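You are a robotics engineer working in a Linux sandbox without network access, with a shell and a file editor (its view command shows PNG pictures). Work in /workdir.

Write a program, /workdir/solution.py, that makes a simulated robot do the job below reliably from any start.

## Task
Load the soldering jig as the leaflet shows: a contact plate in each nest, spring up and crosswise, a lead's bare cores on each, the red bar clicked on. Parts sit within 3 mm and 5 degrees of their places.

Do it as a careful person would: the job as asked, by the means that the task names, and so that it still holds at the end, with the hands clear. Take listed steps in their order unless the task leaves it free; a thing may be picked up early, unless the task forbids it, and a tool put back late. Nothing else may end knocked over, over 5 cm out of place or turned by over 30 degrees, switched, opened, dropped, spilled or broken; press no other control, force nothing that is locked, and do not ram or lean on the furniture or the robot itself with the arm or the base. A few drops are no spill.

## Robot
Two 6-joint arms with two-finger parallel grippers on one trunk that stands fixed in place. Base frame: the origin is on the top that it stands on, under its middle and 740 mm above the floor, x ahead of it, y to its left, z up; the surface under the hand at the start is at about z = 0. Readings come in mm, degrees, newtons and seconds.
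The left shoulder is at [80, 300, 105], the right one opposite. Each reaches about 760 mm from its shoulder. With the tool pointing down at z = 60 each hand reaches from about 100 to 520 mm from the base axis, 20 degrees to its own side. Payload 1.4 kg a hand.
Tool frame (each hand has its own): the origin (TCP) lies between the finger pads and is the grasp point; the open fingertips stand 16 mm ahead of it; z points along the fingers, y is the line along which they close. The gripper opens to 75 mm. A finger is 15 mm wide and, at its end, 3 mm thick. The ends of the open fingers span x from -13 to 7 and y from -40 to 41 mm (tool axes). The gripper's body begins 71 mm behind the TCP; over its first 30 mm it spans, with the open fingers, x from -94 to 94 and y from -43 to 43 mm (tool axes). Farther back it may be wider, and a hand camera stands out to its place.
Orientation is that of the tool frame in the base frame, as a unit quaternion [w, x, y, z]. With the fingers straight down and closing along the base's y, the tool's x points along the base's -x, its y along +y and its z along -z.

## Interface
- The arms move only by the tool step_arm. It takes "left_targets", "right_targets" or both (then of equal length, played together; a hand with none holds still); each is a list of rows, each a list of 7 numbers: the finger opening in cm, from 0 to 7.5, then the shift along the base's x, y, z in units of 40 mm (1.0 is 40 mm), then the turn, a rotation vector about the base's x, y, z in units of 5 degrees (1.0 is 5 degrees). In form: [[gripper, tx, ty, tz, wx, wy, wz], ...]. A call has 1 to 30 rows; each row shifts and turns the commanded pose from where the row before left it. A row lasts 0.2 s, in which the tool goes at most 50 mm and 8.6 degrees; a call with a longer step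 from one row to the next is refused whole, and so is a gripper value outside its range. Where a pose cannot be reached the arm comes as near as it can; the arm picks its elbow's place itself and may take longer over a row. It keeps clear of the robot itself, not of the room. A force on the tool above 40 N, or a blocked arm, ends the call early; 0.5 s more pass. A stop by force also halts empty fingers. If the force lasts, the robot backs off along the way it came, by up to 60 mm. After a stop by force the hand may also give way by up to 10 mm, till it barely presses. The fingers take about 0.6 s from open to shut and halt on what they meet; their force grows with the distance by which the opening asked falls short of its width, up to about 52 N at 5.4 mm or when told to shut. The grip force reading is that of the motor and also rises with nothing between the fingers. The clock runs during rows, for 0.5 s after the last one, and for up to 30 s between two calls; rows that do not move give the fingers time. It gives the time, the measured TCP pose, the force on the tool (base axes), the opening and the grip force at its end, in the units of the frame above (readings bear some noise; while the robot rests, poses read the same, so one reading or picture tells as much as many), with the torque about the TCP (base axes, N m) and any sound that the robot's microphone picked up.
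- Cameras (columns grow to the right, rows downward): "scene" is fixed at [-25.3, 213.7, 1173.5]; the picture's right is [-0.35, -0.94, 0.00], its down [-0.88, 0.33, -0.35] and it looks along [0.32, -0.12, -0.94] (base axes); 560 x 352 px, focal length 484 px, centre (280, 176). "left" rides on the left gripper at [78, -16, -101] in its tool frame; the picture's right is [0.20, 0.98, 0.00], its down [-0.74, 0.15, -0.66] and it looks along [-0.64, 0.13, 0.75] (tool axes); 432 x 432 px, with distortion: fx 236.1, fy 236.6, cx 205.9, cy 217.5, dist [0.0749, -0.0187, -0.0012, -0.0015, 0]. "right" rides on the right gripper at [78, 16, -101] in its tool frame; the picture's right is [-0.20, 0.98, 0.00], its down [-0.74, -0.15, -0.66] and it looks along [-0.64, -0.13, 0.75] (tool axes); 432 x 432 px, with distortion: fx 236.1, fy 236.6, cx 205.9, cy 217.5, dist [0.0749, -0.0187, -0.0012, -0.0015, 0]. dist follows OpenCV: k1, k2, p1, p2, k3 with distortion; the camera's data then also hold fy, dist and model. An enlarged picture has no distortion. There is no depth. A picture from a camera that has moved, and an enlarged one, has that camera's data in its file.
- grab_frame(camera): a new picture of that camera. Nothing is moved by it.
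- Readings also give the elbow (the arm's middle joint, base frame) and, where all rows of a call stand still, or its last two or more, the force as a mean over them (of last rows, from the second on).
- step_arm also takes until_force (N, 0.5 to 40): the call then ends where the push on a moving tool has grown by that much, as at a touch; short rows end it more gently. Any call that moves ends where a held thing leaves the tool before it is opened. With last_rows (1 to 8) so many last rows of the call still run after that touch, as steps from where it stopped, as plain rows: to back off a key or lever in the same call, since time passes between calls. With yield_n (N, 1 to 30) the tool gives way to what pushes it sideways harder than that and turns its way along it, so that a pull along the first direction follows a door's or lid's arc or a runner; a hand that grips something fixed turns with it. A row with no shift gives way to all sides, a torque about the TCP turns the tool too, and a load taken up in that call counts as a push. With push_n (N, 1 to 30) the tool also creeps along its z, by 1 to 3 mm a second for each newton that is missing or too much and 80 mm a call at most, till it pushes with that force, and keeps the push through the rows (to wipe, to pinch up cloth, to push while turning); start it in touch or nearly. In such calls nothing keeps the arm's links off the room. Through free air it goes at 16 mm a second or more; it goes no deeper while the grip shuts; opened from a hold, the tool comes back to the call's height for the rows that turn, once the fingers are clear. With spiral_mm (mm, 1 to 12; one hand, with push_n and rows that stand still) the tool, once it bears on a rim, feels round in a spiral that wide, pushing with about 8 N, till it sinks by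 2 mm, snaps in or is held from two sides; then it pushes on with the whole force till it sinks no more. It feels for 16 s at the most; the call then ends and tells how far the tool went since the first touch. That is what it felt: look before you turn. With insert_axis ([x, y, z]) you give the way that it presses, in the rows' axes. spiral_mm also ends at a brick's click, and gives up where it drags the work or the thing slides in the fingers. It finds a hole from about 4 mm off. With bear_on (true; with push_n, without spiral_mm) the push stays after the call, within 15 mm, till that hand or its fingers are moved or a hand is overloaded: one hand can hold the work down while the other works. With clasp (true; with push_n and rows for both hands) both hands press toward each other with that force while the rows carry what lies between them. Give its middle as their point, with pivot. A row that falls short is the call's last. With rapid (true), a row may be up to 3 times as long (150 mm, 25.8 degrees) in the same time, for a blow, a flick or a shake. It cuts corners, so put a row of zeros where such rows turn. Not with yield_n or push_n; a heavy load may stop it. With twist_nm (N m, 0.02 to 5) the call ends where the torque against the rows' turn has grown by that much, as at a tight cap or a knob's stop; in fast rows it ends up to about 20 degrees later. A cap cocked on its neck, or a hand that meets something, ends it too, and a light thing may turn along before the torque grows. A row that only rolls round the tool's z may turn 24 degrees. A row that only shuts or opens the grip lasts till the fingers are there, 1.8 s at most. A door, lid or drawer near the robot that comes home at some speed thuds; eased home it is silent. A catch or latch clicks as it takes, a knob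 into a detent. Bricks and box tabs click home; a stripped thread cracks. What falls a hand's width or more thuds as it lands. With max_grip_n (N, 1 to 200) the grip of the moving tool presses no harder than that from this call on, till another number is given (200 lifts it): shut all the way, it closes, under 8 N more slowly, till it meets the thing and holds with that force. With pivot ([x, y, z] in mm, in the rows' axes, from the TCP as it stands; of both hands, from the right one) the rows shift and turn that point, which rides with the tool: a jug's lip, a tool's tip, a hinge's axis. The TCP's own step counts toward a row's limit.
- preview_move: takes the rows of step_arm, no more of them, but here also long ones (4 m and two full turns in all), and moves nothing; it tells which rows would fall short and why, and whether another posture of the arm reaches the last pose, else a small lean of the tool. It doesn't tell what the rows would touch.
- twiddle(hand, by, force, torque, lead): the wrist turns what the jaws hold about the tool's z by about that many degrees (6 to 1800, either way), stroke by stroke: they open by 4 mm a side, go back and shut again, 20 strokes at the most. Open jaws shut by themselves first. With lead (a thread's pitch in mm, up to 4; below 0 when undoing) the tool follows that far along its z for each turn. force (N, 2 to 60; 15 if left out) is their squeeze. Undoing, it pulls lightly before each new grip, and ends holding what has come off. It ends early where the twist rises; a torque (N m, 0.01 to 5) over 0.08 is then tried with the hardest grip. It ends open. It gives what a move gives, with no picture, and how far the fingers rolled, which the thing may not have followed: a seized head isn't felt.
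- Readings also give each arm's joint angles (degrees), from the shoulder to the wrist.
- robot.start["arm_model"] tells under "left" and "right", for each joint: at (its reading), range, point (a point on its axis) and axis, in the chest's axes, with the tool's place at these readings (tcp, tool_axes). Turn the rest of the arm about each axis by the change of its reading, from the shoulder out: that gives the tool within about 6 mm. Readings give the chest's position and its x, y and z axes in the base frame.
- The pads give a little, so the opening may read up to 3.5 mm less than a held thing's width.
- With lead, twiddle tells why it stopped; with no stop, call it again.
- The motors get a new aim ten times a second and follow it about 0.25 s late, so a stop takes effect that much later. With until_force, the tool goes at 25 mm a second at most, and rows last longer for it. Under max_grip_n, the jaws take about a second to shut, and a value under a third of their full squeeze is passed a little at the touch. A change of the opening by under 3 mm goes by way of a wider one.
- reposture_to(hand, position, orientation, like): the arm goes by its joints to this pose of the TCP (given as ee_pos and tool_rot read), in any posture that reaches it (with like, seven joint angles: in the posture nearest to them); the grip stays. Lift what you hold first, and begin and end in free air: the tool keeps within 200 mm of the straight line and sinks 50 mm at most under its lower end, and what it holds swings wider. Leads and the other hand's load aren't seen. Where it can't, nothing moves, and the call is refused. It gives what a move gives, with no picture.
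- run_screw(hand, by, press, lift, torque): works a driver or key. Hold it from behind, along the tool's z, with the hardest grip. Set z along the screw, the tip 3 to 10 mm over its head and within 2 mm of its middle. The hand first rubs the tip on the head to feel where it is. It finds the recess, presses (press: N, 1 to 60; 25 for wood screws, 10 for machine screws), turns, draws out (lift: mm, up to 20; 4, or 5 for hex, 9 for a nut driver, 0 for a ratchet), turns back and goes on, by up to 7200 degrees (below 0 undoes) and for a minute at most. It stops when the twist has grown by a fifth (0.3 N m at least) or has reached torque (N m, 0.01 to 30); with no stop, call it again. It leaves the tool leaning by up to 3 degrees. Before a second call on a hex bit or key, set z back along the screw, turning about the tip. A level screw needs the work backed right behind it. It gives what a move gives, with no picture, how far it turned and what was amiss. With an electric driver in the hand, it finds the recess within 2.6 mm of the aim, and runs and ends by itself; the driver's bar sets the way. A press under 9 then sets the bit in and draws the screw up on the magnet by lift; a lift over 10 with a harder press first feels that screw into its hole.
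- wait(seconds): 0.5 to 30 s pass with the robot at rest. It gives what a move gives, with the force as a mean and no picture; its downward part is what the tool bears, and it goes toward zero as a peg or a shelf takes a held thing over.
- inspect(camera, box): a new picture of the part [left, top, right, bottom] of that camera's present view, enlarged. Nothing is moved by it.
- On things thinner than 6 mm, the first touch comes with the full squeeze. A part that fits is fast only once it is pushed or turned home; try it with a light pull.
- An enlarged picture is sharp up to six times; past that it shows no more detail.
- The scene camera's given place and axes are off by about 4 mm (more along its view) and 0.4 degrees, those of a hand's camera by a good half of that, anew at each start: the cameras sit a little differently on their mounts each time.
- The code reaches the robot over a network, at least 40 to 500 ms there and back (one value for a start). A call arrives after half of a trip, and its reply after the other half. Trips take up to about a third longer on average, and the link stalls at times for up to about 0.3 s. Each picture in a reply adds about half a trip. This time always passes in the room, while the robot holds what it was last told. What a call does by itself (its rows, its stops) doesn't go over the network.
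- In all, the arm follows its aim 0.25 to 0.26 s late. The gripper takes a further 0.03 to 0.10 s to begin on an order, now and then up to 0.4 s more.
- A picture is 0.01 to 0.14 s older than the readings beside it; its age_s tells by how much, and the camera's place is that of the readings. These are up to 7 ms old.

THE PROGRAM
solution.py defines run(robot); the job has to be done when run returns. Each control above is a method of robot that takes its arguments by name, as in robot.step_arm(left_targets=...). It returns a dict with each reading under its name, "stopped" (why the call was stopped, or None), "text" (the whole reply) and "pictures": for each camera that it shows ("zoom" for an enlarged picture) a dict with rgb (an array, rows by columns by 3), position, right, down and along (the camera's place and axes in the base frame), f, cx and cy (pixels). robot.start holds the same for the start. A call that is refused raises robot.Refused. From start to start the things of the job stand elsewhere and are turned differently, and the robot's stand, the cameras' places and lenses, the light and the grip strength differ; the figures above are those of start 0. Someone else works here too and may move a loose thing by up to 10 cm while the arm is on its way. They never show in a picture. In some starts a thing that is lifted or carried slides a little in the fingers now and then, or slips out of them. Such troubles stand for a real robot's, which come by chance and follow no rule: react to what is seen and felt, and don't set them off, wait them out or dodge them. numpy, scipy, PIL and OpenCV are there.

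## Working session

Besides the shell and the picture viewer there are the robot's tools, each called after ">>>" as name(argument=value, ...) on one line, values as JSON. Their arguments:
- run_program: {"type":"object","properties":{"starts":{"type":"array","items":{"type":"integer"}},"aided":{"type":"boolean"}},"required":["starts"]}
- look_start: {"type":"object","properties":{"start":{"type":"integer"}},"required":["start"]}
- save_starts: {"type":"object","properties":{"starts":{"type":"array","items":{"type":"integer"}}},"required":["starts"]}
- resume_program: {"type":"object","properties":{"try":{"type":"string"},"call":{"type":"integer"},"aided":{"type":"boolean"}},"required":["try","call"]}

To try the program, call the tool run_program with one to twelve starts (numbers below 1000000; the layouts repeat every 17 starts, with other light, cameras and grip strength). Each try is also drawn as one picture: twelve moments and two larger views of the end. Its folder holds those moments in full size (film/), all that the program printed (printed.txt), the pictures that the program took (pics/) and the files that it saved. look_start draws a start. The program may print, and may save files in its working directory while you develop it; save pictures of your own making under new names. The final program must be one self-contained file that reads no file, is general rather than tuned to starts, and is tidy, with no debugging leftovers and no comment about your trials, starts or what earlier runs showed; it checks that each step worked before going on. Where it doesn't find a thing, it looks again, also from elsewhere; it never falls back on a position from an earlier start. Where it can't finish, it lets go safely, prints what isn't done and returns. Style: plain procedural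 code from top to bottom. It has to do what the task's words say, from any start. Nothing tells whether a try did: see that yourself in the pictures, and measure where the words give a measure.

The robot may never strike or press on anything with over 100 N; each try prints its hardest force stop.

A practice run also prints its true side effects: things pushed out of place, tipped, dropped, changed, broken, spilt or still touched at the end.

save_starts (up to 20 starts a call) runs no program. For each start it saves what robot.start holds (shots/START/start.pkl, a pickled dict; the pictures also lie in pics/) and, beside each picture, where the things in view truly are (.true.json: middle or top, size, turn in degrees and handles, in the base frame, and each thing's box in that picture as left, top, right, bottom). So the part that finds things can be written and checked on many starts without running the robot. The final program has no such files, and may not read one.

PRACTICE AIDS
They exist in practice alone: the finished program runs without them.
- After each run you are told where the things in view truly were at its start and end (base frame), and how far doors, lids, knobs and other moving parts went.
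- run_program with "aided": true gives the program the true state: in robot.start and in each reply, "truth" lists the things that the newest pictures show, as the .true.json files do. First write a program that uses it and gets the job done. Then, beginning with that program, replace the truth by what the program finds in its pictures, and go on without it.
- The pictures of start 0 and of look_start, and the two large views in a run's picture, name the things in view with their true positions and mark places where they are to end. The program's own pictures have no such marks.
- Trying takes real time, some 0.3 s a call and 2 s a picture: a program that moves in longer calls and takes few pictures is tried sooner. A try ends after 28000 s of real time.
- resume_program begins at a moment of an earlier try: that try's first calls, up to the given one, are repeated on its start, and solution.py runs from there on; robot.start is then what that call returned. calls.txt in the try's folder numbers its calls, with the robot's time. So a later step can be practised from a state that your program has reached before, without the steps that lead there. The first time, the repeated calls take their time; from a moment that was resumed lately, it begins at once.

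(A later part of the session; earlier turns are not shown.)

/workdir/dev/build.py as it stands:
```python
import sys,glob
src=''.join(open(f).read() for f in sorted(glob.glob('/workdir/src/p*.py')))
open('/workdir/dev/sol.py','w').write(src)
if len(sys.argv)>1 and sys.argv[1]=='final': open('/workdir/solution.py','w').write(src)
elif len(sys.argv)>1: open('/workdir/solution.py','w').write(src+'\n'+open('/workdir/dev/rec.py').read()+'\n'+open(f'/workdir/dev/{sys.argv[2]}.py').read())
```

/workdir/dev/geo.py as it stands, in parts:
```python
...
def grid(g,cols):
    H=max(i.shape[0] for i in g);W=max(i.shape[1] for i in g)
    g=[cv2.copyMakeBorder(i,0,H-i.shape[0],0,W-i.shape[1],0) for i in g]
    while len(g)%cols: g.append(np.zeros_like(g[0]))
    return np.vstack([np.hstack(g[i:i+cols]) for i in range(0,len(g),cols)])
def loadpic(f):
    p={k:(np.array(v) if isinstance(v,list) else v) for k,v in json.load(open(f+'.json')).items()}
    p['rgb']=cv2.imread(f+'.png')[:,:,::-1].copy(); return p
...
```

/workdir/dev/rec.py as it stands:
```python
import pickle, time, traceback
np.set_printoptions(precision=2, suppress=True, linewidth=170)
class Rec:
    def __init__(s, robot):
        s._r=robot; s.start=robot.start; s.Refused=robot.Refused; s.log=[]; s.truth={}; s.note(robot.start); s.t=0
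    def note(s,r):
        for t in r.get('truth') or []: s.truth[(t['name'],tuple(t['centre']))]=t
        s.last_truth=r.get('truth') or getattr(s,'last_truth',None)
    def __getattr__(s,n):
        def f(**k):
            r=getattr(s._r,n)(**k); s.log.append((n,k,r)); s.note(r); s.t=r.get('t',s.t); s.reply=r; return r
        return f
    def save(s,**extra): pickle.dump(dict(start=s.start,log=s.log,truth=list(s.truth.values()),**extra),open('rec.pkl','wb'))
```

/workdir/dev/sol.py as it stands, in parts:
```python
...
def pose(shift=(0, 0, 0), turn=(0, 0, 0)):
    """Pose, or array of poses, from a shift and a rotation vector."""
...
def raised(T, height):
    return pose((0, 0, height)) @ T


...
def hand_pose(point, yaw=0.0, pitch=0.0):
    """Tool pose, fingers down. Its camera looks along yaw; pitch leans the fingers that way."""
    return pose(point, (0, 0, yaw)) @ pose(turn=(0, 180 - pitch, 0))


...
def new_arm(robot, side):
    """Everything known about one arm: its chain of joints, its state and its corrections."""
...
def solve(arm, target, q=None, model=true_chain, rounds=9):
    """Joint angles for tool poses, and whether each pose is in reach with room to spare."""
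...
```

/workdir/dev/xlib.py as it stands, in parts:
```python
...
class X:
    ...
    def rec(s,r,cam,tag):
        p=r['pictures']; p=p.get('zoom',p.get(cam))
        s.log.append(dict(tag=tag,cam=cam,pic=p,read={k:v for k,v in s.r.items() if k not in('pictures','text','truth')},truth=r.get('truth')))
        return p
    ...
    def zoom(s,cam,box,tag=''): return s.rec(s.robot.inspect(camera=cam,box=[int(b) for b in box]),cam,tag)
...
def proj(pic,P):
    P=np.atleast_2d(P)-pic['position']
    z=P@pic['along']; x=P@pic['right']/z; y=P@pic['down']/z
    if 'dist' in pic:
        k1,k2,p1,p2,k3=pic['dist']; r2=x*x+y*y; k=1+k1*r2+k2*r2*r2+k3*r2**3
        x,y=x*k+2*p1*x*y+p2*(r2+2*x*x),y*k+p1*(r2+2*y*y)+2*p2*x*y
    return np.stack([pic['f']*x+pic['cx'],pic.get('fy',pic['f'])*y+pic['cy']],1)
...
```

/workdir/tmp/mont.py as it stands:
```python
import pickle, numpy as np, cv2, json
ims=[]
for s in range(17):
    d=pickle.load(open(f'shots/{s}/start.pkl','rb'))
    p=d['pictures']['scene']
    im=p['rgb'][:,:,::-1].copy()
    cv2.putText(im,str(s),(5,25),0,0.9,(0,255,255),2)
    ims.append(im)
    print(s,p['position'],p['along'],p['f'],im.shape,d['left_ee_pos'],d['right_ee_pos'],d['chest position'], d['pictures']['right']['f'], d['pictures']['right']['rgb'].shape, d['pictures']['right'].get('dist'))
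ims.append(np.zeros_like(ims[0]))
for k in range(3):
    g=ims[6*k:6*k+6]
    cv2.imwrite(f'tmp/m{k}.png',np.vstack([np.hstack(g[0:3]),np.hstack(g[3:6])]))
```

View /workdir/runs/013_start0/film.png

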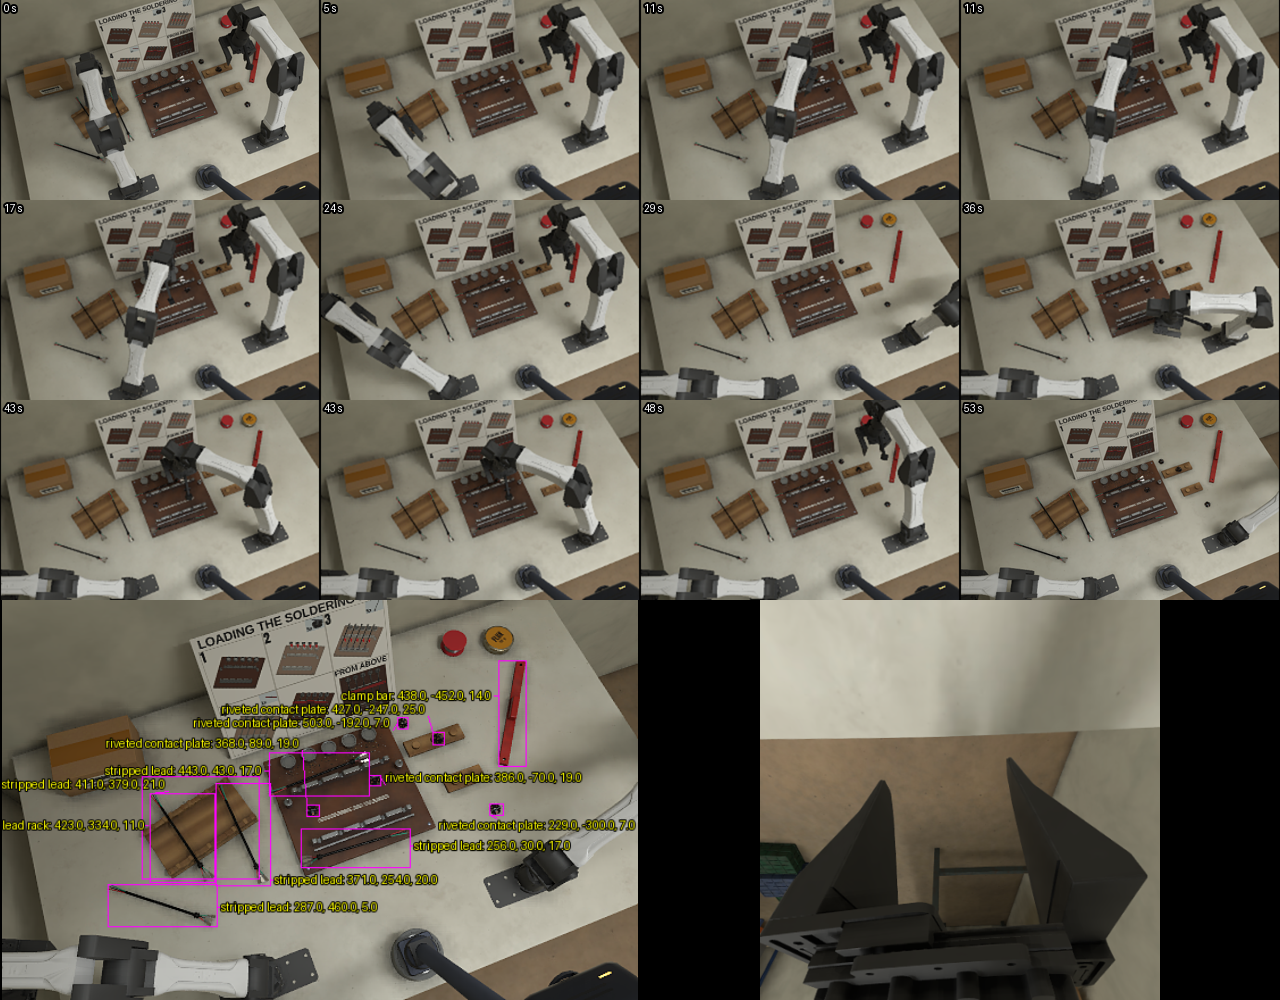

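```bash
cd /workdir && cat dev/geo.py dev/mont.py; ls runs/013_start0 runs/013_start0/*/ | head -70; cat runs/013_start0/printed.txt; cat shots/0/pics/*scene*.true.json | head -c 3500
```

```text
import sys; sys.path.insert(0,'/workdir/dev')
from xlib import *
from scipy.optimize import least_squares
from scipy.ndimage import map_coordinates
PAR=dict(bx=142.5,by=155,nx=119,nr=17.2,nz=24.5,nr2=15,nr3=13.8,nz3=23,nzf=21,c1=44,c2=-83,ct=4.6,cz=32,cy=117,tw=6.5,sz=22,sw=3.5,rx=-100,rt=2,rz=20,ry=118,px=20,py=135,pr=9,pz=30,tipz=50)
def seg(a,b,n):
    a,b=np.array(a,float),np.array(b,float); t=(np.arange(n)+.5)/n
    return np.c_[a+(b-a)*t[:,None],np.tile((b-a)/np.linalg.norm(b-a),(n,1))]
def circ(c,r,n):
    a=np.arange(n)*2*np.pi/n
    return np.c_[c[0]+r*np.cos(a),c[1]+r*np.sin(a),a*0+c[2],-np.sin(a),np.cos(a),a*0]
def rect(x0,x1,y0,y1,z,nx,ny):
    return np.vstack([seg([x0,y0,z],[x1,y0,z],nx),seg([x1,y0,z],[x1,y1,z],ny),seg([x1,y1,z],[x0,y1,z],nx),seg([x0,y1,z],[x0,y0,z],ny)])
def model(p):
    E=[rect(-p['bx'],p['bx'],-p['by'],p['by'],12,40,40)]
    for y in range(-100,101,50):
        E+=[circ([p['nx'],y,p['nz']],p['nr'],24),circ([p['nx'],y,p['nz']],p['nr2'],16)]
    for cx in (p['c1'],p['c2']):
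        ys=[-p['cy']]+[y+s*p['tw'] for y in range(-100,101,50) for s in(-1,1)]+[p['cy']]
        for a,b in zip(ys[::2],ys[1::2]): E.append(rect(cx-p['ct'],cx+p['ct'],a,b,p['cz'],2,8 if b-a>20 else 2))
        for y in range(-100,101,50): E.append(rect(cx-5,cx+5,y-p['sw'],y+p['sw'],p['sz'],2,2))
    E.append(rect(p['rx']-p['rt'],p['rx']+p['rt'],-p['ry'],p['ry'],p['rz'],1,30))
    for s in(-1,1): E.append(circ([p['px'],s*p['py'],p['pz']],p['pr'],16))
    return np.vstack(E)
def campose(pic): return np.array(pic['position'],float),Rot.from_matrix(np.array([pic['right'],pic['down'],pic['along']]).T).as_matrix()
def withpose(pic,pos,R):
    q=dict(pic); q['position']=pos; q['right'],q['down'],q['along']=R.T; return q
def pr(pic,P): return proj(pic,P)-0.5
def overlay(pic,M,sc=1,col=(0,255,0)):
    im=cv2.resize(pic['rgb'][:,:,::-1],None,fx=sc,fy=sc,interpolation=cv2.INTER_CUBIC)
    ok=(M[:,:3]-pic['position'])@pic['along']>20
    for u,v in proj(pic,M[ok,:3])*sc-0.5:
        if abs(u)<3000 and abs(v)<3000: cv2.circle(im,(int(round(u*8)),int(round(v*8))),8,col,-1,cv2.LINE_AA,3)
    return im
def grid(g,cols):
    H=max(i.shape[0] for i in g);W=max(i.shape[1] for i in g)
    g=[cv2.copyMakeBorder(i,0,H-i.shape[0],0,W-i.shape[1],0) for i in g]
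    while len(g)%cols: g.append(np.zeros_like(g[0]))
    return np.vstack([np.hstack(g[i:i+cols]) for i in range(0,len(g),cols)])
def loadpic(f):
    p={k:(np.array(v) if isinstance(v,list) else v) for k,v in json.load(open(f+'.json')).items()}
    p['rgb']=cv2.imread(f+'.png')[:,:,::-1].copy(); return p
def model2(p):
    """samples: xyz, tangent, polarity (+1: bright side is to the left of the tangent seen from above)"""
    E=[]
    def add(a,pol): E.append(np.c_[a,np.full(len(a),pol)])
    add(rect(-p['bx'],p['bx'],-p['by'],p['by'],12,40,40),-1)
    for y in range(-100,101,50): add(circ([p['nx'],y,p['nz']],p['nr'],24),1)
    for cx in (p['c1'],p['c2']):
        ys=[-p['cy']]+[y+s*p['tw'] for y in range(-100,101,50) for s in(-1,1)]+[p['cy']]
        for a,b in zip(ys[::2],ys[1::2]): add(rect(cx-p['ct'],cx+p['ct'],a,b,p['cz'],3,8 if b-a>20 else 2),1)
    add(rect(p['rx']-p['rt'],p['rx']+p['rt'],-p['ry'],p['ry'],p['rz'],2,30),1)
    for s in(-1,1): add(circ([p['px'],s*p['py'],p['pz']],p['pr'],16),1)
    return np.vstack(E)
def moved(pic,d):
    pos,R=campose(pic); piv=pos+R[:,2]*(130 if pic['rgb'].shape[1]==432 else 1100); D=rotv(d[3:])
    return withpose(pic,piv+D@(pos-piv)+d[:3],D@R)
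def geom(pic,M):
    uv=pr(pic,M[:,:3]); t=pr(pic,M[:,:3]+M[:,3:6]*.1)-uv; t/=np.linalg.norm(t,axis=1)[:,None]
    n=np.c_[t[:,1],-t[:,0]]*M[:,6:7]
    d=M[:,:3]-pic['position']; z=d@pic['along']; H,W=pic['rgb'].shape[:2]
    ok=(z>0.5*np.linalg.norm(d,axis=1))&(uv[:,0]>3)&(uv[:,0]<W-4)&(uv[:,1]>3)&(uv[:,1]<H-4)
    return uv,n,ok
def jac(pic,M,uv,n): return np.stack([((pr(moved(pic,e*.01),M[:,:3])-uv)*n).sum(1)/.01 for e in np.eye(6)],1)
def chan(pic,s): return cv2.GaussianBlur(np.log(pic['rgb'][:,:,2].astype(np.float32)+12),(0,0),s)
def prof(im,uv,n,R):
    k=np.arange(-R-.5,R+1); q=uv[:,None]+n[:,None]*k[None,:,None]
    return np.diff(cv2.remap(im,q[...,0].astype(np.float32),q[...,1].astype(np.float32),cv2.INTER_LINEAR,borderMode=cv2.BORDER_REPLICATE),axis=1)
rng=np.random.default_rng(0)
def coarse(pic,M,sig,R=40):
    from scipy.ndimage import gaussian_filter1d
    uv,n,ok=geom(pic,M); M,uv,n=M[ok],uv[ok],n[ok]; J=jac(pic,M,uv,n)
    g=np.clip(prof(chan(pic,1),uv,n,R),0,.12)
    mu=np.zeros(6); C=np.diag(sig**2.)
    for s in (4,4,3,3,2,2,1.5,1,1):
        f=gaussian_filter1d(g,s,axis=1); f[:,0]=f[:,-1]=0
        D=rng.multivariate_normal(mu,C,1500)
        sc=f[np.arange(len(f)),np.clip(np.rint(D@J.T).astype(int)+R,0,2*R)].sum(1)
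        el=D[np.argsort(-sc)[:40]]; mu=el.mean(0); C=np.cov(el.T)*1.3
    return moved(pic,mu)
def peaks(pic,M,R,thr=.02,s=.8):
    uv,n,ok=geom(pic,M); g=prof(chan(pic,s),np.where(ok[:,None],uv,0),n,R+1)
    i=g[:,1:-1].argmax(1)+1; r=np.arange(len(g)); a,b,c=g[r,i-1],g[r,i],g[r,i+1]
    ok&=(b>thr)&(b>a)&(b>c); off=i-R-1+.5*(a-c)/np.minimum(a-2*b+c,-1e-6)
    return uv,n,ok,off
def fine(pic,M,Rs=(4,3,2,2)):
    for R in Rs:
        uv,n,ok,off=peaks(pic,M,R); J=jac(pic,M[ok],uv[ok],n[ok]); o=off[ok]; d=np.zeros(6)
        for _ in range(6):
            w=1/(1+((o-J@d)/(R/4))**2); d=np.linalg.solve(J.T@(J*w[:,None])+np.eye(6)*.02,J.T@(w*o))
        pic=moved(pic,d)
    return pic,ok.sum(),np.median(abs(o-J@d))
IDX=[0,1,3,4,5,6]
def fk(m,q,chest=np.array([0,0,105.])):
    R=np.eye(3); t=np.zeros(3); ax=[];pts=[]
    for i,a in zip(IDX,q):
        u=np.array(m['axis'][i]); u=u/np.linalg.norm(u); p=np.array(m['point'][i])
        ax.append(R@u); pts.append(R@p+t+chest)
        D=rotv(u*(a-m['at'][i])); t=t+R@(p-D@p); R=R@D
    return R@np.array(m['tcp'])+t+chest,R@Rot.from_matrix(np.array(m['tool_axes']).T).as_matrix(),np.array(ax),np.array(pts)
def ik(m,p,R,q):
    q=np.array(q,float)
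    for _ in range(8):
        p0,R0,ax,pt=fk(m,q); J=np.vstack([np.cross(ax,p0-pt).T*np.pi/180,ax.T])
        q=q+np.linalg.solve(J,np.r_[p-p0,rv(R@R0.T)])
    return q
import sys,cv2,glob,numpy as np,os
# usage: mont.py out cols scale files...
out,cols,sc=sys.argv[1],int(sys.argv[2]),float(sys.argv[3])
g=[]
for f in sys.argv[4:]:
    im=cv2.imread(f); im=cv2.resize(im,None,fx=sc,fy=sc,interpolation=cv2.INTER_AREA if sc<1 else cv2.INTER_CUBIC)
    cv2.putText(im,os.path.basename(f)[:-4],(3,14),0,0.45,(0,255,255),1); g.append(im)
H=max(i.shape[0] for i in g);W=max(i.shape[1] for i in g)
g=[cv2.copyMakeBorder(i,0,H-i.shape[0],0,W-i.shape[1],0) for i in g]
while len(g)%cols: g.append(np.zeros_like(g[0]))
cv2.imwrite(out,np.vstack([np.hstack(g[i:i+cols]) for i in range(0,len(g),cols)]))
runs/013_start0:
calls.txt
film
film.png
pics
printed.txt
rec.pkl
solution.py

runs/013_start0/film/:
00_0s.png
01_5s.png
02_11s.png
03_11s.png
04_17s.png
05_24s.png
06_29s.png
07_36s.png
08_43s.png
09_43s.png
10_48s.png
11_53s.png

runs/013_start0/pics/:
000_left.json
000_left.png
000_right.json
000_right.png
000_scene.json
000_scene.png
002_zoom.json
002_zoom.png
005_zoom.json
005_zoom.png
007_zoom.json
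007_zoom.png
009_zoom.json
009_zoom.png
012_zoom.json
012_zoom.png
014_zoom.json
014_zoom.png
017_zoom.json
017_zoom.png
019_zoom.json
019_zoom.png
021_zoom.json
021_zoom.png
024_zoom.json
024_zoom.png
026_zoom.json
026_zoom.png
029_zoom.json
029_zoom.png
031_zoom.json
031_zoom.png
033_zoom.json
033_zoom.png
036_zoom.json
036_zoom.png
038_zoom.json
038_zoom.png
040_zoom.json
040_zoom.png
043_zoom.json
043_zoom.png
045_zoom.json
045_zoom.png
047_zoom.json
047_zoom.png
left -35 385 False True [35.   37.89 53.99 88.14 90.   -0.  ] : [-0.01, -0.009, 1.0, 0.003]
right_force: [0.1, 0.3, -0.3]
right_wrist_torque: [0.01, 0.01, 0.0]
right_width: 74.9
right_gripper_force: 0.1
right_joint angles: [0.5, 25.5, 0.0, 73.6, 81.9, 89.6, -0.5]
right_elbow: [195.4, -299.1, 344.7]
left joints allow a turn about the tool's z of: [120.0, -120.0]
chest position: [-0.0, 0.0, 105.0]
chest axes: [[1.0, 0.0, 0.0], [0.0, 1.0, 0.0], [0.0, 0.0, 1.0]]
left 0 385 False True [ 0.   37.89 53.99 88.14 90.   -0.  ] [-0.009, -0.009, 1.0, 0.003]
right_force: [-0.7, 0.1, 0.7]
right_wrist_torque: [0.02, 0.02, 0.01]
right_width: 74.9
right_gripper_force: 0.0
right_joint angles: [0.5, 25.5, 0.0, 73.6, 81.9, 89.6, -0.5]
right_elbow: [195.4, -299.1, 344.7]
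left joints allow a turn about the tool's z of: [120.0, -120.0]
chest position: [-0.0, 0.0, 105.0]
chest axes: [[1.0, 0.0, 0.0], [0.0, 1.0, 0.0], [0.0, 0.0, 1.0]]
left 38 385 False True [-38.    37.89  53.99  88.14  90.    -0.  ] -0.009, 1.0, 0.003]
right_force: [-0.8, -0.1, 0.9]
right_wrist_torque: [-0.01, 0.0, -0.01]
right_width: 74.9
right_gripper_force: 0.1
right_joint angles: [0.5, 25.5, 0.0, 73.6, 81.9, 89.6, -0.5]
right_elbow: [195.4, -299.1, 344.7]
left joints allow a turn about the tool's z of: [120.0, -120.0]
chest position: [-0.0, 0.0, 105.0]
chest axes: [[1.0, 0.0001, 0.0], [-0.0001, 1.0, 0.0], [0.0, 0.0, 1.0]]
left 75 385 False False [-75.    37.89  53.99  88.14  90.    -0.  ] , 25.5, 0.0, 73.6, 81.9, 89.6, -0.5]
right_elbow: [195.4, -299.1, 344.7]
left joints allow a turn about the tool's z of: [120.0, -120.0]
the left forearm leant on something, up to 16 N
chest position: [-0.0, 0.0, 105.0]
chest axes: [[1.0, 0.0001, 0.0], [-0.0001, 1.0, 0.0], [0.0, 0.0, 1.0]]
stops so far: 1
stopped in row 6 (left hand): the arm was blocked; the commanded pose is now the measured one
right -35 385 False True [35.01 37.92 53.95 88.15 90.    0.  ] t_wrist_torque: [0.01, 0.0, 0.01]
right_width: 74.9
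right_gripper_force: 0.1
right_joint angles: [35.1, 37.2, 0.0, 54.7, 87.8, 90.2, 0.4]
right_elbow: [205.4, -196.7, 314.7]
right joints allow a turn about the tool's z of: [120.0, -120.0]
the left forearm leant on something, up to 8 N
chest position: [-0.0, 0.0, 105.0]
chest axes: [[1.0, 0.0, 0.0], [0.0, 1.0, 0.0], [0.0, 0.0, 1.0]]
stops so far: 1
right 0 385 False True [ 0.01 37.92 53.95 88.15 90.    0.  ] _wrist_torque: [0.01, 0.01, 0.01]
right_width: 74.9
right_gripper_force: 0.1
right_joint angles: [0.3, 36.7, 0.0, 55.3, 87.4, 90.3, -0.2]
right_elbow: [239.3, -299.8, 315.9]
right joints allow a turn about the tool's z of: [120.0, -120.0]
the left forearm leant on something, up to 4 N
chest position: [-0.0, 0.0, 105.0]
chest axes: [[1.0, 0.0, 0.0], [0.0, 1.0, 0.0], [0.0, 0.0, 1.0]]
stops so far: 1
right 38 385 False True [-37.99  37.92  53.95  88.15  90.     0.  ] wrist_torque: [0.01, 0.0, -0.05]
right_width: 74.9
right_gripper_force: 0.1
right_joint angles: [-37.8, 37.1, 0.0, 54.9, 87.7, 90.3, 0.2]
right_elbow: [204.4, -409.6, 317.3]
right joints allow a turn about the tool's z of: [120.0, -120.0]
the left forearm leant on something, up to 6 N
chest position: [-0.0, 0.0, 105.0]
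chest axes: [[1.0, 0.0, 0.0], [0.0, 1.0, 0.0], [0.0, 0.0, 1.0]]
stops so far: 1
right 75 385 False True [-74.99  37.92  53.95  88.15  90.     0.  ] ist_torque: [-0.03, 0.03, -0.02]
right_width: 74.9
right_gripper_force: 0.1
right_joint angles: [-75.0, 36.9, 0.0, 55.1, 87.6, 90.4, 0.2]
right_elbow: [105.7, -475.0, 315.5]
right joints allow a turn about the tool's z of: [120.0, -120.0]
the left forearm leant on something, up to 6 N
chest position: [-0.0, 0.0, 105.0]
chest axes: [[1.0, 0.0, 0.0], [0.0, 1.0, 0.0], [0.0, 0.0, 1.0]]
stops so far: 1
{"time_s": 0.0, "things": [{"name": "riveted contact plate", "centre": [368.0, 89.0, 19.0], "size": [27.0, 28.0, 14.0], "yaw": -10.0, "tilt": 0, "foot_top_z": [12.0, 26.0], "box": [268, 180, 279, 190]}, {"name": "stripped lead", "centre": [287.0, 460.0, 5.0], "size": [24.0, 249.0, 13.0], "yaw": -38.0, "tilt": 1, "foot_top_z": [-4.0, 14.0], "box": [93, 250, 187, 287]}, {"name": "riveted contact plate", "centre": [503.0, -192.0, 7.0], "size": [27.0, 28.0, 14.0], "yaw": 92.0, "tilt": 0, "foot_top_z": [0.0, 14.0], "box": [348, 103, 357, 113]}, {"name": "stripped lead", "centre": [411.0, 379.0, 21.0], "size": [24.0, 249.0, 13.0], "yaw": -74.0, "tilt": 0, "foot_top_z": [15.0, 27.0], "box": [130, 170, 176, 232]}, {"name": "riveted contact plate", "centre": [229.0, -300.0, 7.0], "size": [27.0, 28.0, 14.0], "yaw": 1.0, "tilt": 0, "foot_top_z": [0.0, 14.0], "box": [429, 179, 441, 189]}, {"name": "stripped lead", "centre": [256.0, 30.0, 17.0], "size": [24.0, 249.0, 13.0], "yaw": 177.0, "tilt": 1, "foot_top_z": [8.0, 26.0], "box": [263, 201, 359, 235]}, {"name": "riveted contact plate", "centre": [386.0, -70.0, 19.0], "size": [27.0, 28.0, 14.0], "yaw": 169.0, "tilt": 0, "foot_top_z": [12.0, 26.0], "box": [323, 154, 333, 163]}, {"name": "stripped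 lead", "centre": [443.0, 43.0, 17.0], "size": [24.0, 249.0, 13.0], "yaw": 2.0, "tilt": 1, "foot_top_z": [8.0, 26.0], "box": [235, 134, 323, 172]}, {"name": "riveted contact plate", "centre": [427.0, -247.0, 25.0], "size": [27.0, 28.0, 14.0], "yaw": 104.0, "tilt": 0, "foot_top_z": [18.0, 32.0], "box": [379, 116, 389, 127]}, {"name": "stripped lead", "centre": [371.0, 254.0, 20.0], "size": [24.0, 249.0, 13.0], "yaw": -84.0, "tilt": 7, "foot_top_z": [-2.0, 42.0], "box": [192, 161, 236, 251]}, {"name": "clamp bar", "centre": [438.0, -452.0, 14.0], "size": [292.0, 22.0, 28.0], "yaw": -36.0, "tilt": 0, "foot_top_z": [0.0, 28.0], "box": [437, 73, 456, 146]}, {"name": "lead rack", "centre": [423.0, 334.0, 11.0], "size": [224.0, 130.0, 22.0], "yaw": -74.0, "tilt": 0, "foot_top_z": [0.0, 22.0], "box": [123, 159, 226, 245]}, {"name": "plate board", "centre": [433.0, -242.0, 9.0], "size": [144.0, 40.0, 18.0], "yaw": -90.0, "tilt": 0, "foot_top_z": [0.0, 18.0], "box": [353, 110, 408, 139]}, {"name": "plate board", "centre": [320.0, -265.0, 9.0], "size": [96.0, 40.0, 18.0], "yaw": -90.0, "tilt": 0, "foot_top_z": [0.0, 18.0], "box": [386, 144, 426, 170]}, {"name": "half-used wire spool", "centre": [660.0, -400.0, 14.0], "size": [60.0, 60.0, 28.0], "yaw": 110.0, "tilt": 0, "foot_top_z": [0.0, 28.0], "box": [386, 26, 407, 50]}, {"name": "taped grommet carton", "centre": [650.0, 500.0, 43.0], "size": [180.0, 120.0, 85.0], "yaw": -94.0, "tilt": 0, "foot_top_z": [0.0, 85.0], "box": [39, 101, 128, 173]}]}
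```

```bash
cd /workdir && python3 dev/mont.py tmp/m.png 6 0.62 runs/013_start0/pics/0{02,05,07,09,12,14,17,19,21,24,26,29,31,33,36,38,40,43,45,47}_zoom.png runs/013_start0/pics/05*_zoom.png; cat runs/013_start0/calls.txt | cut -c1-200 | sed -n 20,30p; python3 -c "
import pickle
d=pickle.load(open('runs/013_start0/rec.pkl','rb'))
for i,(n,k,r) in enumerate(d['log'][:28]):
    if n=='step_arm': print(i,r['left_ee_pos'],r['left_joint angles'],r['left_force'],r['stopped'])
"
```

```text
20 24.1 s inspect
21 26.3 s step_arm
22 26.4 s inspect
23 29.3 s step_arm
24 29.4 s inspect
25 31.5 s step_arm
26 31.6 s inspect
27 33.7 s step_arm
28 33.8 s inspect
29 35.5 s step_arm
30 35.7 s inspect
0 [117.9, 508.9, 135.4] [-74.3, -2.3, 0.0, 104.5, 78.0, 90.3, -0.2] [1.3, 1.6, 1.0] None
2 [252.7, 390.0, 134.3] [-25.2, -3.1, 0.0, 105.6, 77.8, 89.9, 0.7] [-1.2, 0.0, -0.6] None
4 [253.9, 209.8, 135.1] [24.5, -3.0, 0.0, 105.3, 77.8, 89.5, 0.5] [-1.5, 0.5, -1.0] None
6 [170.1, 94.9, 135.0] [61.4, 1.0, 0.0, 101.4, 77.6, 89.7, 0.5] [-0.4, 0.6, -1.4] None
8 [381.0, 74.2, 125.4] [35.2, 36.6, 0.0, 55.5, 85.0, 90.1, -0.4] [-3.4, 2.3, -3.4] None
10 [376.0, 81.5, 87.1] [39.4, 33.1, 0.0, 70.5, 77.0, 90.1, -44.8] [2.8, -2.5, 0.5] None
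12 [424.2, 41.1, 101.7] [36.7, 31.9, 0.0, 68.6, 62.2, 100.9, 29.3] [2.2, -0.9, 0.1] None
14 [358.1, 245.6, 88.8] [15.9, 14.2, 0.0, 96.9, 68.7, 90.5, -38.9] [1.7, -1.8, 0.8] None
16 [454.5, 299.6, 125.1] [0.2, 36.7, 0.0, 55.5, 84.6, 90.3, -0.4] [-4.7, -0.2, -2.4] None
18 [371.1, 542.2, 120.4] [-37.7, 38.0, 0.0, 54.7, 85.4, 90.4, -0.3] [3.0, 3.3, 0.6] None
20 [181.6, 666.9, 121.6] [-71.5, 37.6, 0.0, 55.1, 86.8, 90.3, -0.3] [0.7, -1.3, -0.3] stopped in row 6 (left hand): the arm was blocked; the commanded pose is now the measured one
22 [182.1, 666.7, 121.6] [-71.4, 37.6, 0.0, 55.1, 86.8, 90.3, -0.3] [0.2, -1.8, -1.2] None
24 [182.1, 666.8, 121.7] [-71.4, 37.6, 0.0, 55.1, 86.8, 90.3, -0.3] [0.4, -1.9, -0.4] None
26 [181.9, 666.7, 121.7] [-71.4, 37.6, 0.0, 55.1, 86.8, 90.3, -0.3] [-0.6, -1.0, -0.4] None
```

View /workdir/tmp/m.png

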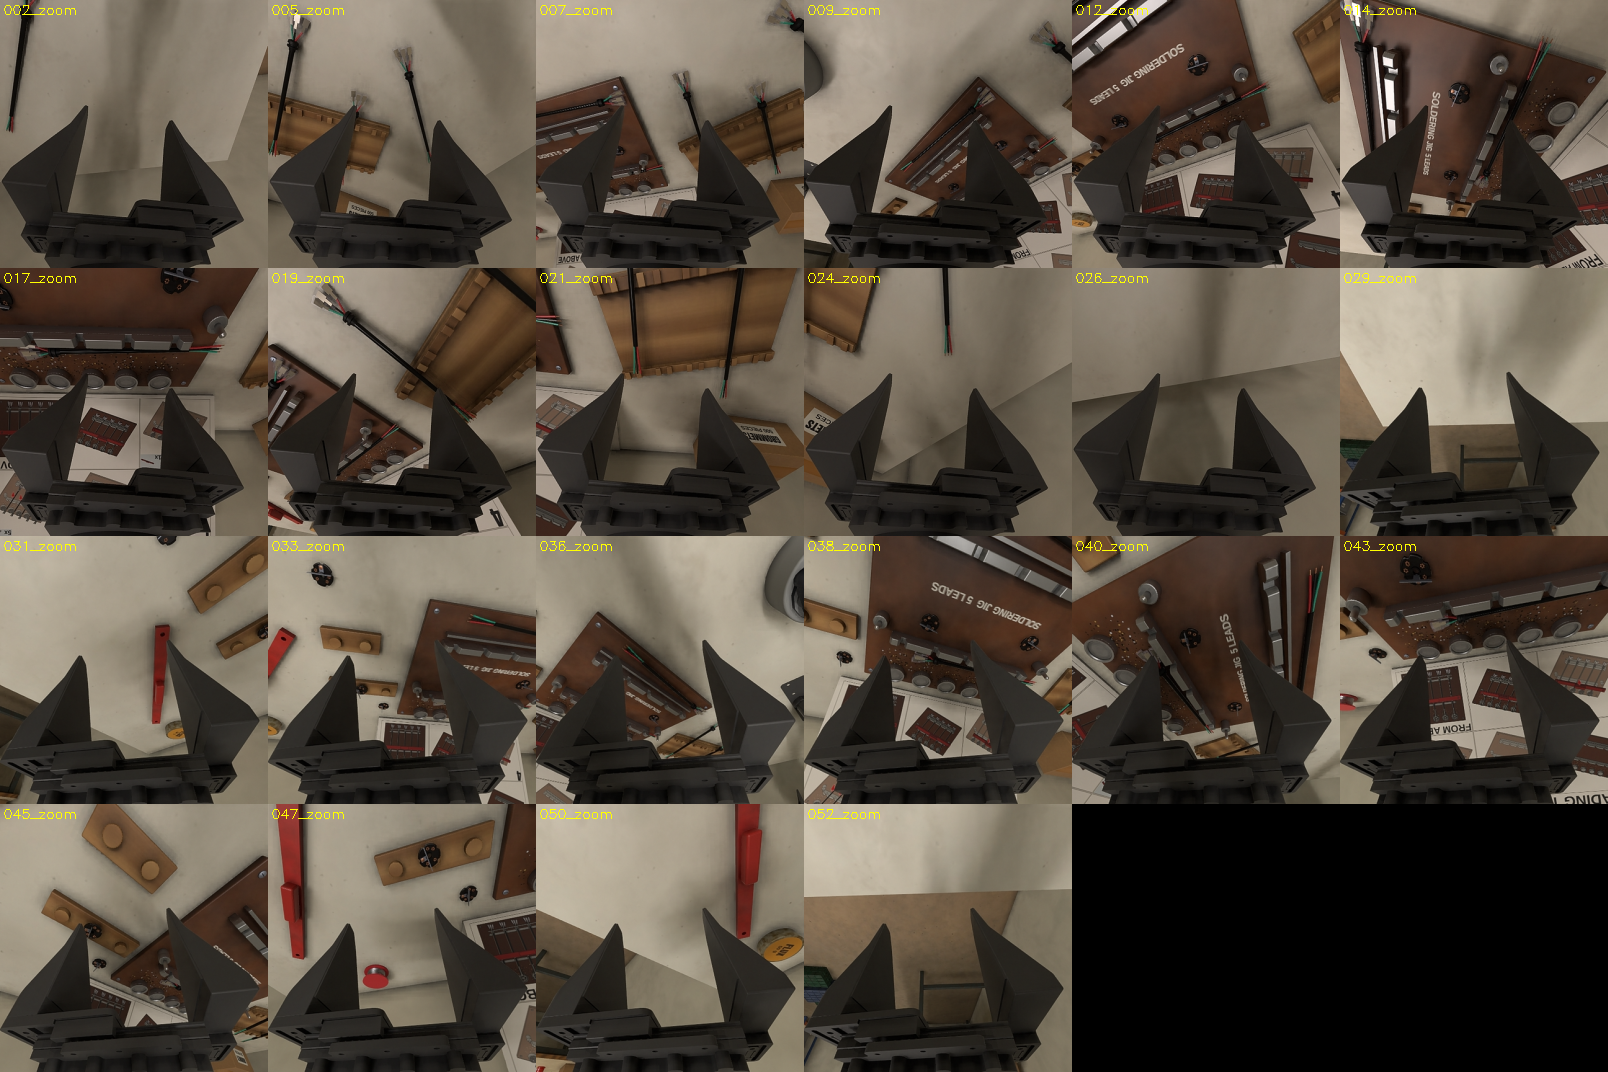

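```bash
cd /workdir && cat > tmp/o.py <<'E'
import sys; sys.path.insert(0,'/workdir/dev')
from geo import *
import glob
g=[]
for s in range(17):
    f=glob.glob(f'shots/{s}/pics/*scene.png')[0][:-4]; p=loadpic(f)
    xs=np.arange(950,-50,-5.); ys=np.arange(1050,-950,-5.)
    X,Y=np.meshgrid(xs,ys,indexing='ij'); P=np.stack([X,Y,0*X],-1).reshape(-1,3)
    uv=proj(p,P).reshape(X.shape+(2,)).astype(np.float32)
    im=cv2.remap(p['rgb'][:,:,::-1].copy(),uv[...,0],uv[...,1],cv2.INTER_LINEAR)
    for y in (-600,0,600,800): cv2.line(im,(int((1050-y)/5),0),(int((1050-y)/5),6),(0,255,255),1); cv2.line(im,(int((1050-y)/5),194),(int((1050-y)/5),200),(0,255,255),1)
    for t in json.load(open(f+'.true.json'))['things']:
        if 'lead' in t['name'] and 'rack' not in t['name']: cv2.circle(im,(int((1050-t['centre'][1])/5),int((950-t['centre'][0])/5)),2,(0,255,0),-1)
    cv2.putText(im,str(s),(3,14),0,.5,(0,255,255),1); g.append(im)
cv2.imwrite('tmp/m.png',grid(g,4))
E
python3 tmp/o.py
```

```text
(no output)
```

View /workdir/tmp/m.png

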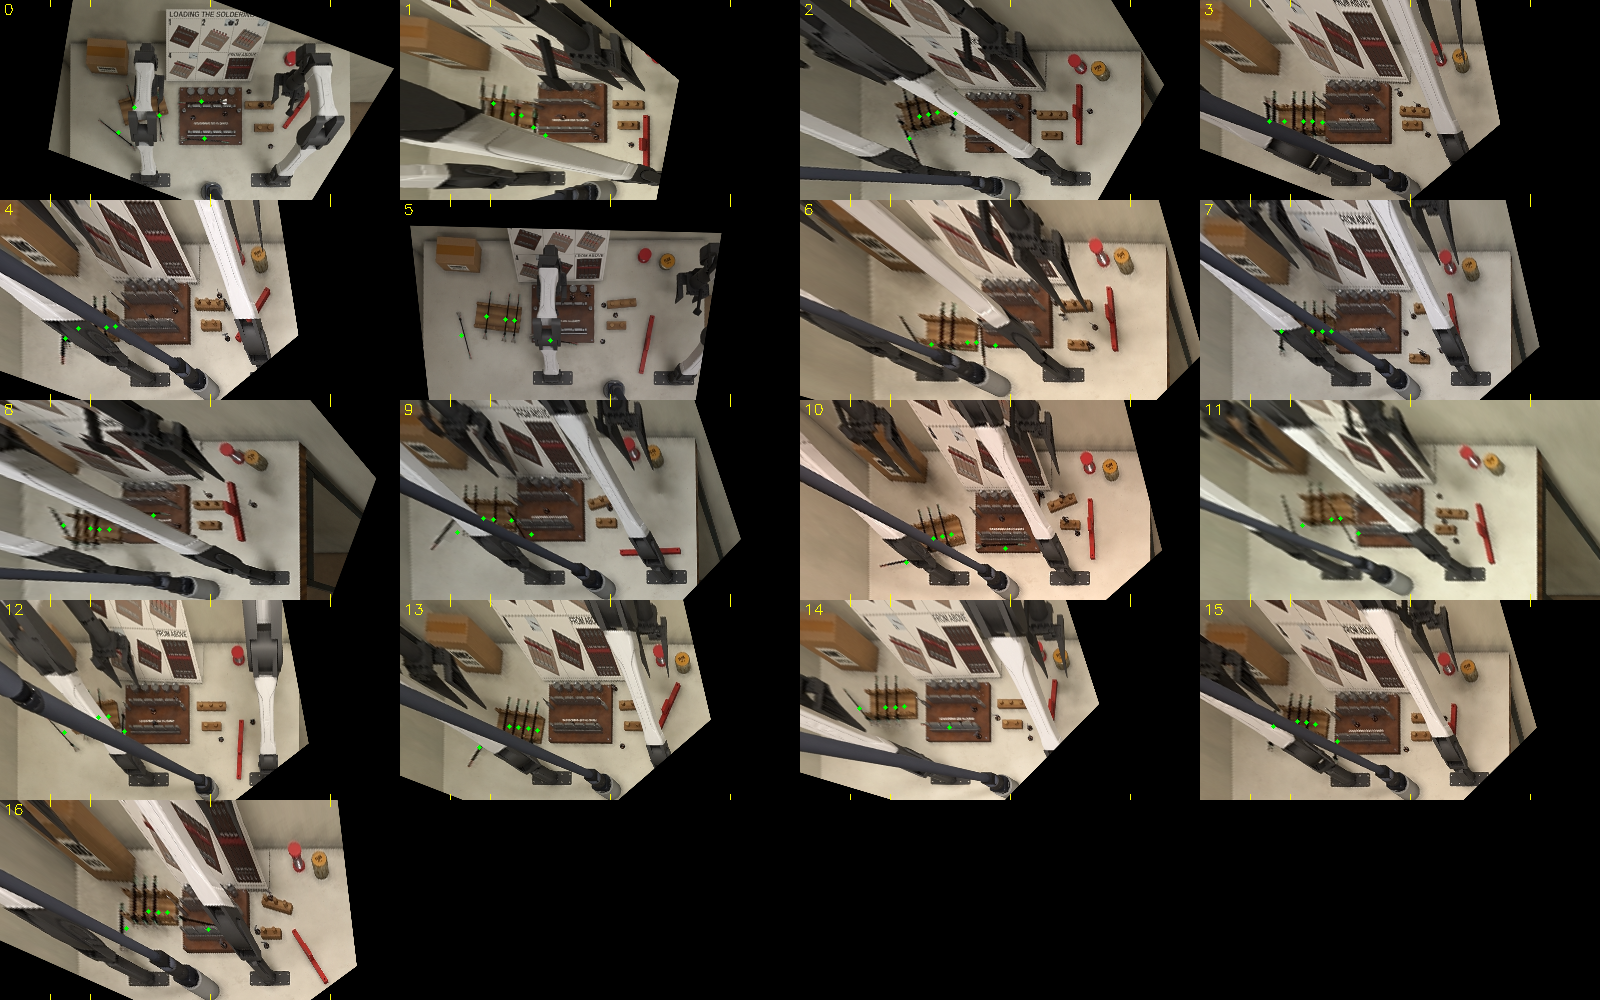

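```bash
cd /workdir
cat > tmp/o.py <<'E'
import sys; sys.path.insert(0,'/workdir/dev')
from geo import *
import pickle,glob
fs=[]
for d in ('007_start3','010_start4','010_start6','010_start10'):
    f=sorted(glob.glob(f'runs/{d}/pics/*zoom.json')); f=[x[:-5] for x in f if json.load(open(x))['f']>900]; print(d,len(f)); fs+=f[:7]
g=[]
for f in fs[:24]:
    im=cv2.resize(cv2.imread(f+'.png'),(266,266),interpolation=cv2.INTER_AREA); g.append(im)
cv2.imwrite('tmp/m.png',grid(g,6))
E
python3 tmp/o.py
cat > tmp/r.py <<'E'
import sys,pickle; sys.path.insert(0,'/workdir/dev')
from sol import *
np.set_printoptions(linewidth=200)
d=pickle.load(open('runs/013_start0/rec.pkl','rb'))
class R: start=d['start']
arms=[new_arm(R,s) for s in('left','right')]
print(arms[0].limits)
P=np.array([-30,-20,-10,0,10,20,30,40])
for x in (448,498):
  for y in (-200,-100,-50,0,50,100,150,200,300,370):
    s=''
    for a in arms:
      for yaw in (90,-90):
        T=hand_pose((x+3,y,45),yaw,0)@pose(turn=np.c_[P*0,-P,P*0])
        ok=solve(a,T,rounds=15)[1]&solve(a,raised(T,30),rounds=15)[1]
        s+=f' {a.side[0]}{yaw:+d}:'+''.join('x' if o else '.' for o in ok)
    print(x,y,s)
E
python3 dev/build.py; python3 tmp/r.py
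```

```text
007_start3 6
010_start4 2
010_start6 7
010_start10 6
[[-148.  -88.    2.  -88.    2. -118.]
 [ 173.  118.  175.   88.  178.  118.]]
448 -200  l+90:........ l-90:........ r+90:.xxxxxxx r-90:xxxxxx..
448 -100  l+90:........ l-90:.......x r+90:...xxxxx r-90:xxxx....
448 -50  l+90:........ l-90:......xx r+90:....xxxx r-90:xxx.....
448 0  l+90:........ l-90:.....xxx r+90:.....xxx r-90:........
448 50  l+90:xxx..... l-90:....xxxx r+90:......xx r-90:........
448 100  l+90:xxxx.... l-90:...xxxxx r+90:.......x r-90:........
448 150  l+90:xxxxx... l-90:..xxxxxx r+90:........ r-90:........
448 200  l+90:xxxxxx.. l-90:.xxxxxxx r+90:........ r-90:........
448 300  l+90:xxxxxxxx l-90:xxxxxxxx r+90:........ r-90:........
448 370  l+90:xxxxxxxx l-90:xxxxxxx. r+90:........ r-90:........
498 -200  l+90:........ l-90:........ r+90:...xxxxx r-90:xxxxx...
498 -100  l+90:........ l-90:........ r+90:.....xxx r-90:xxxx....
498 -50  l+90:........ l-90:.......x r+90:......xx r-90:xxx.....
498 0  l+90:x....... l-90:......xx r+90:......xx r-90:x.......
498 50  l+90:xxx..... l-90:.....xxx r+90:.......x r-90:........
498 100  l+90:xxxx.... l-90:.....xxx r+90:........ r-90:........
498 150  l+90:xxxx.... l-90:....xxxx r+90:........ r-90:........
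498 200  l+90:xxxxx... l-90:...xxxxx r+90:........ r-90:........
498 300  l+90:xxxxxxx. l-90:xxxxxxx. r+90:........ r-90:........
498 370  l+90:..xxxxxx l-90:xxxxx... r+90:........ r-90:........
```

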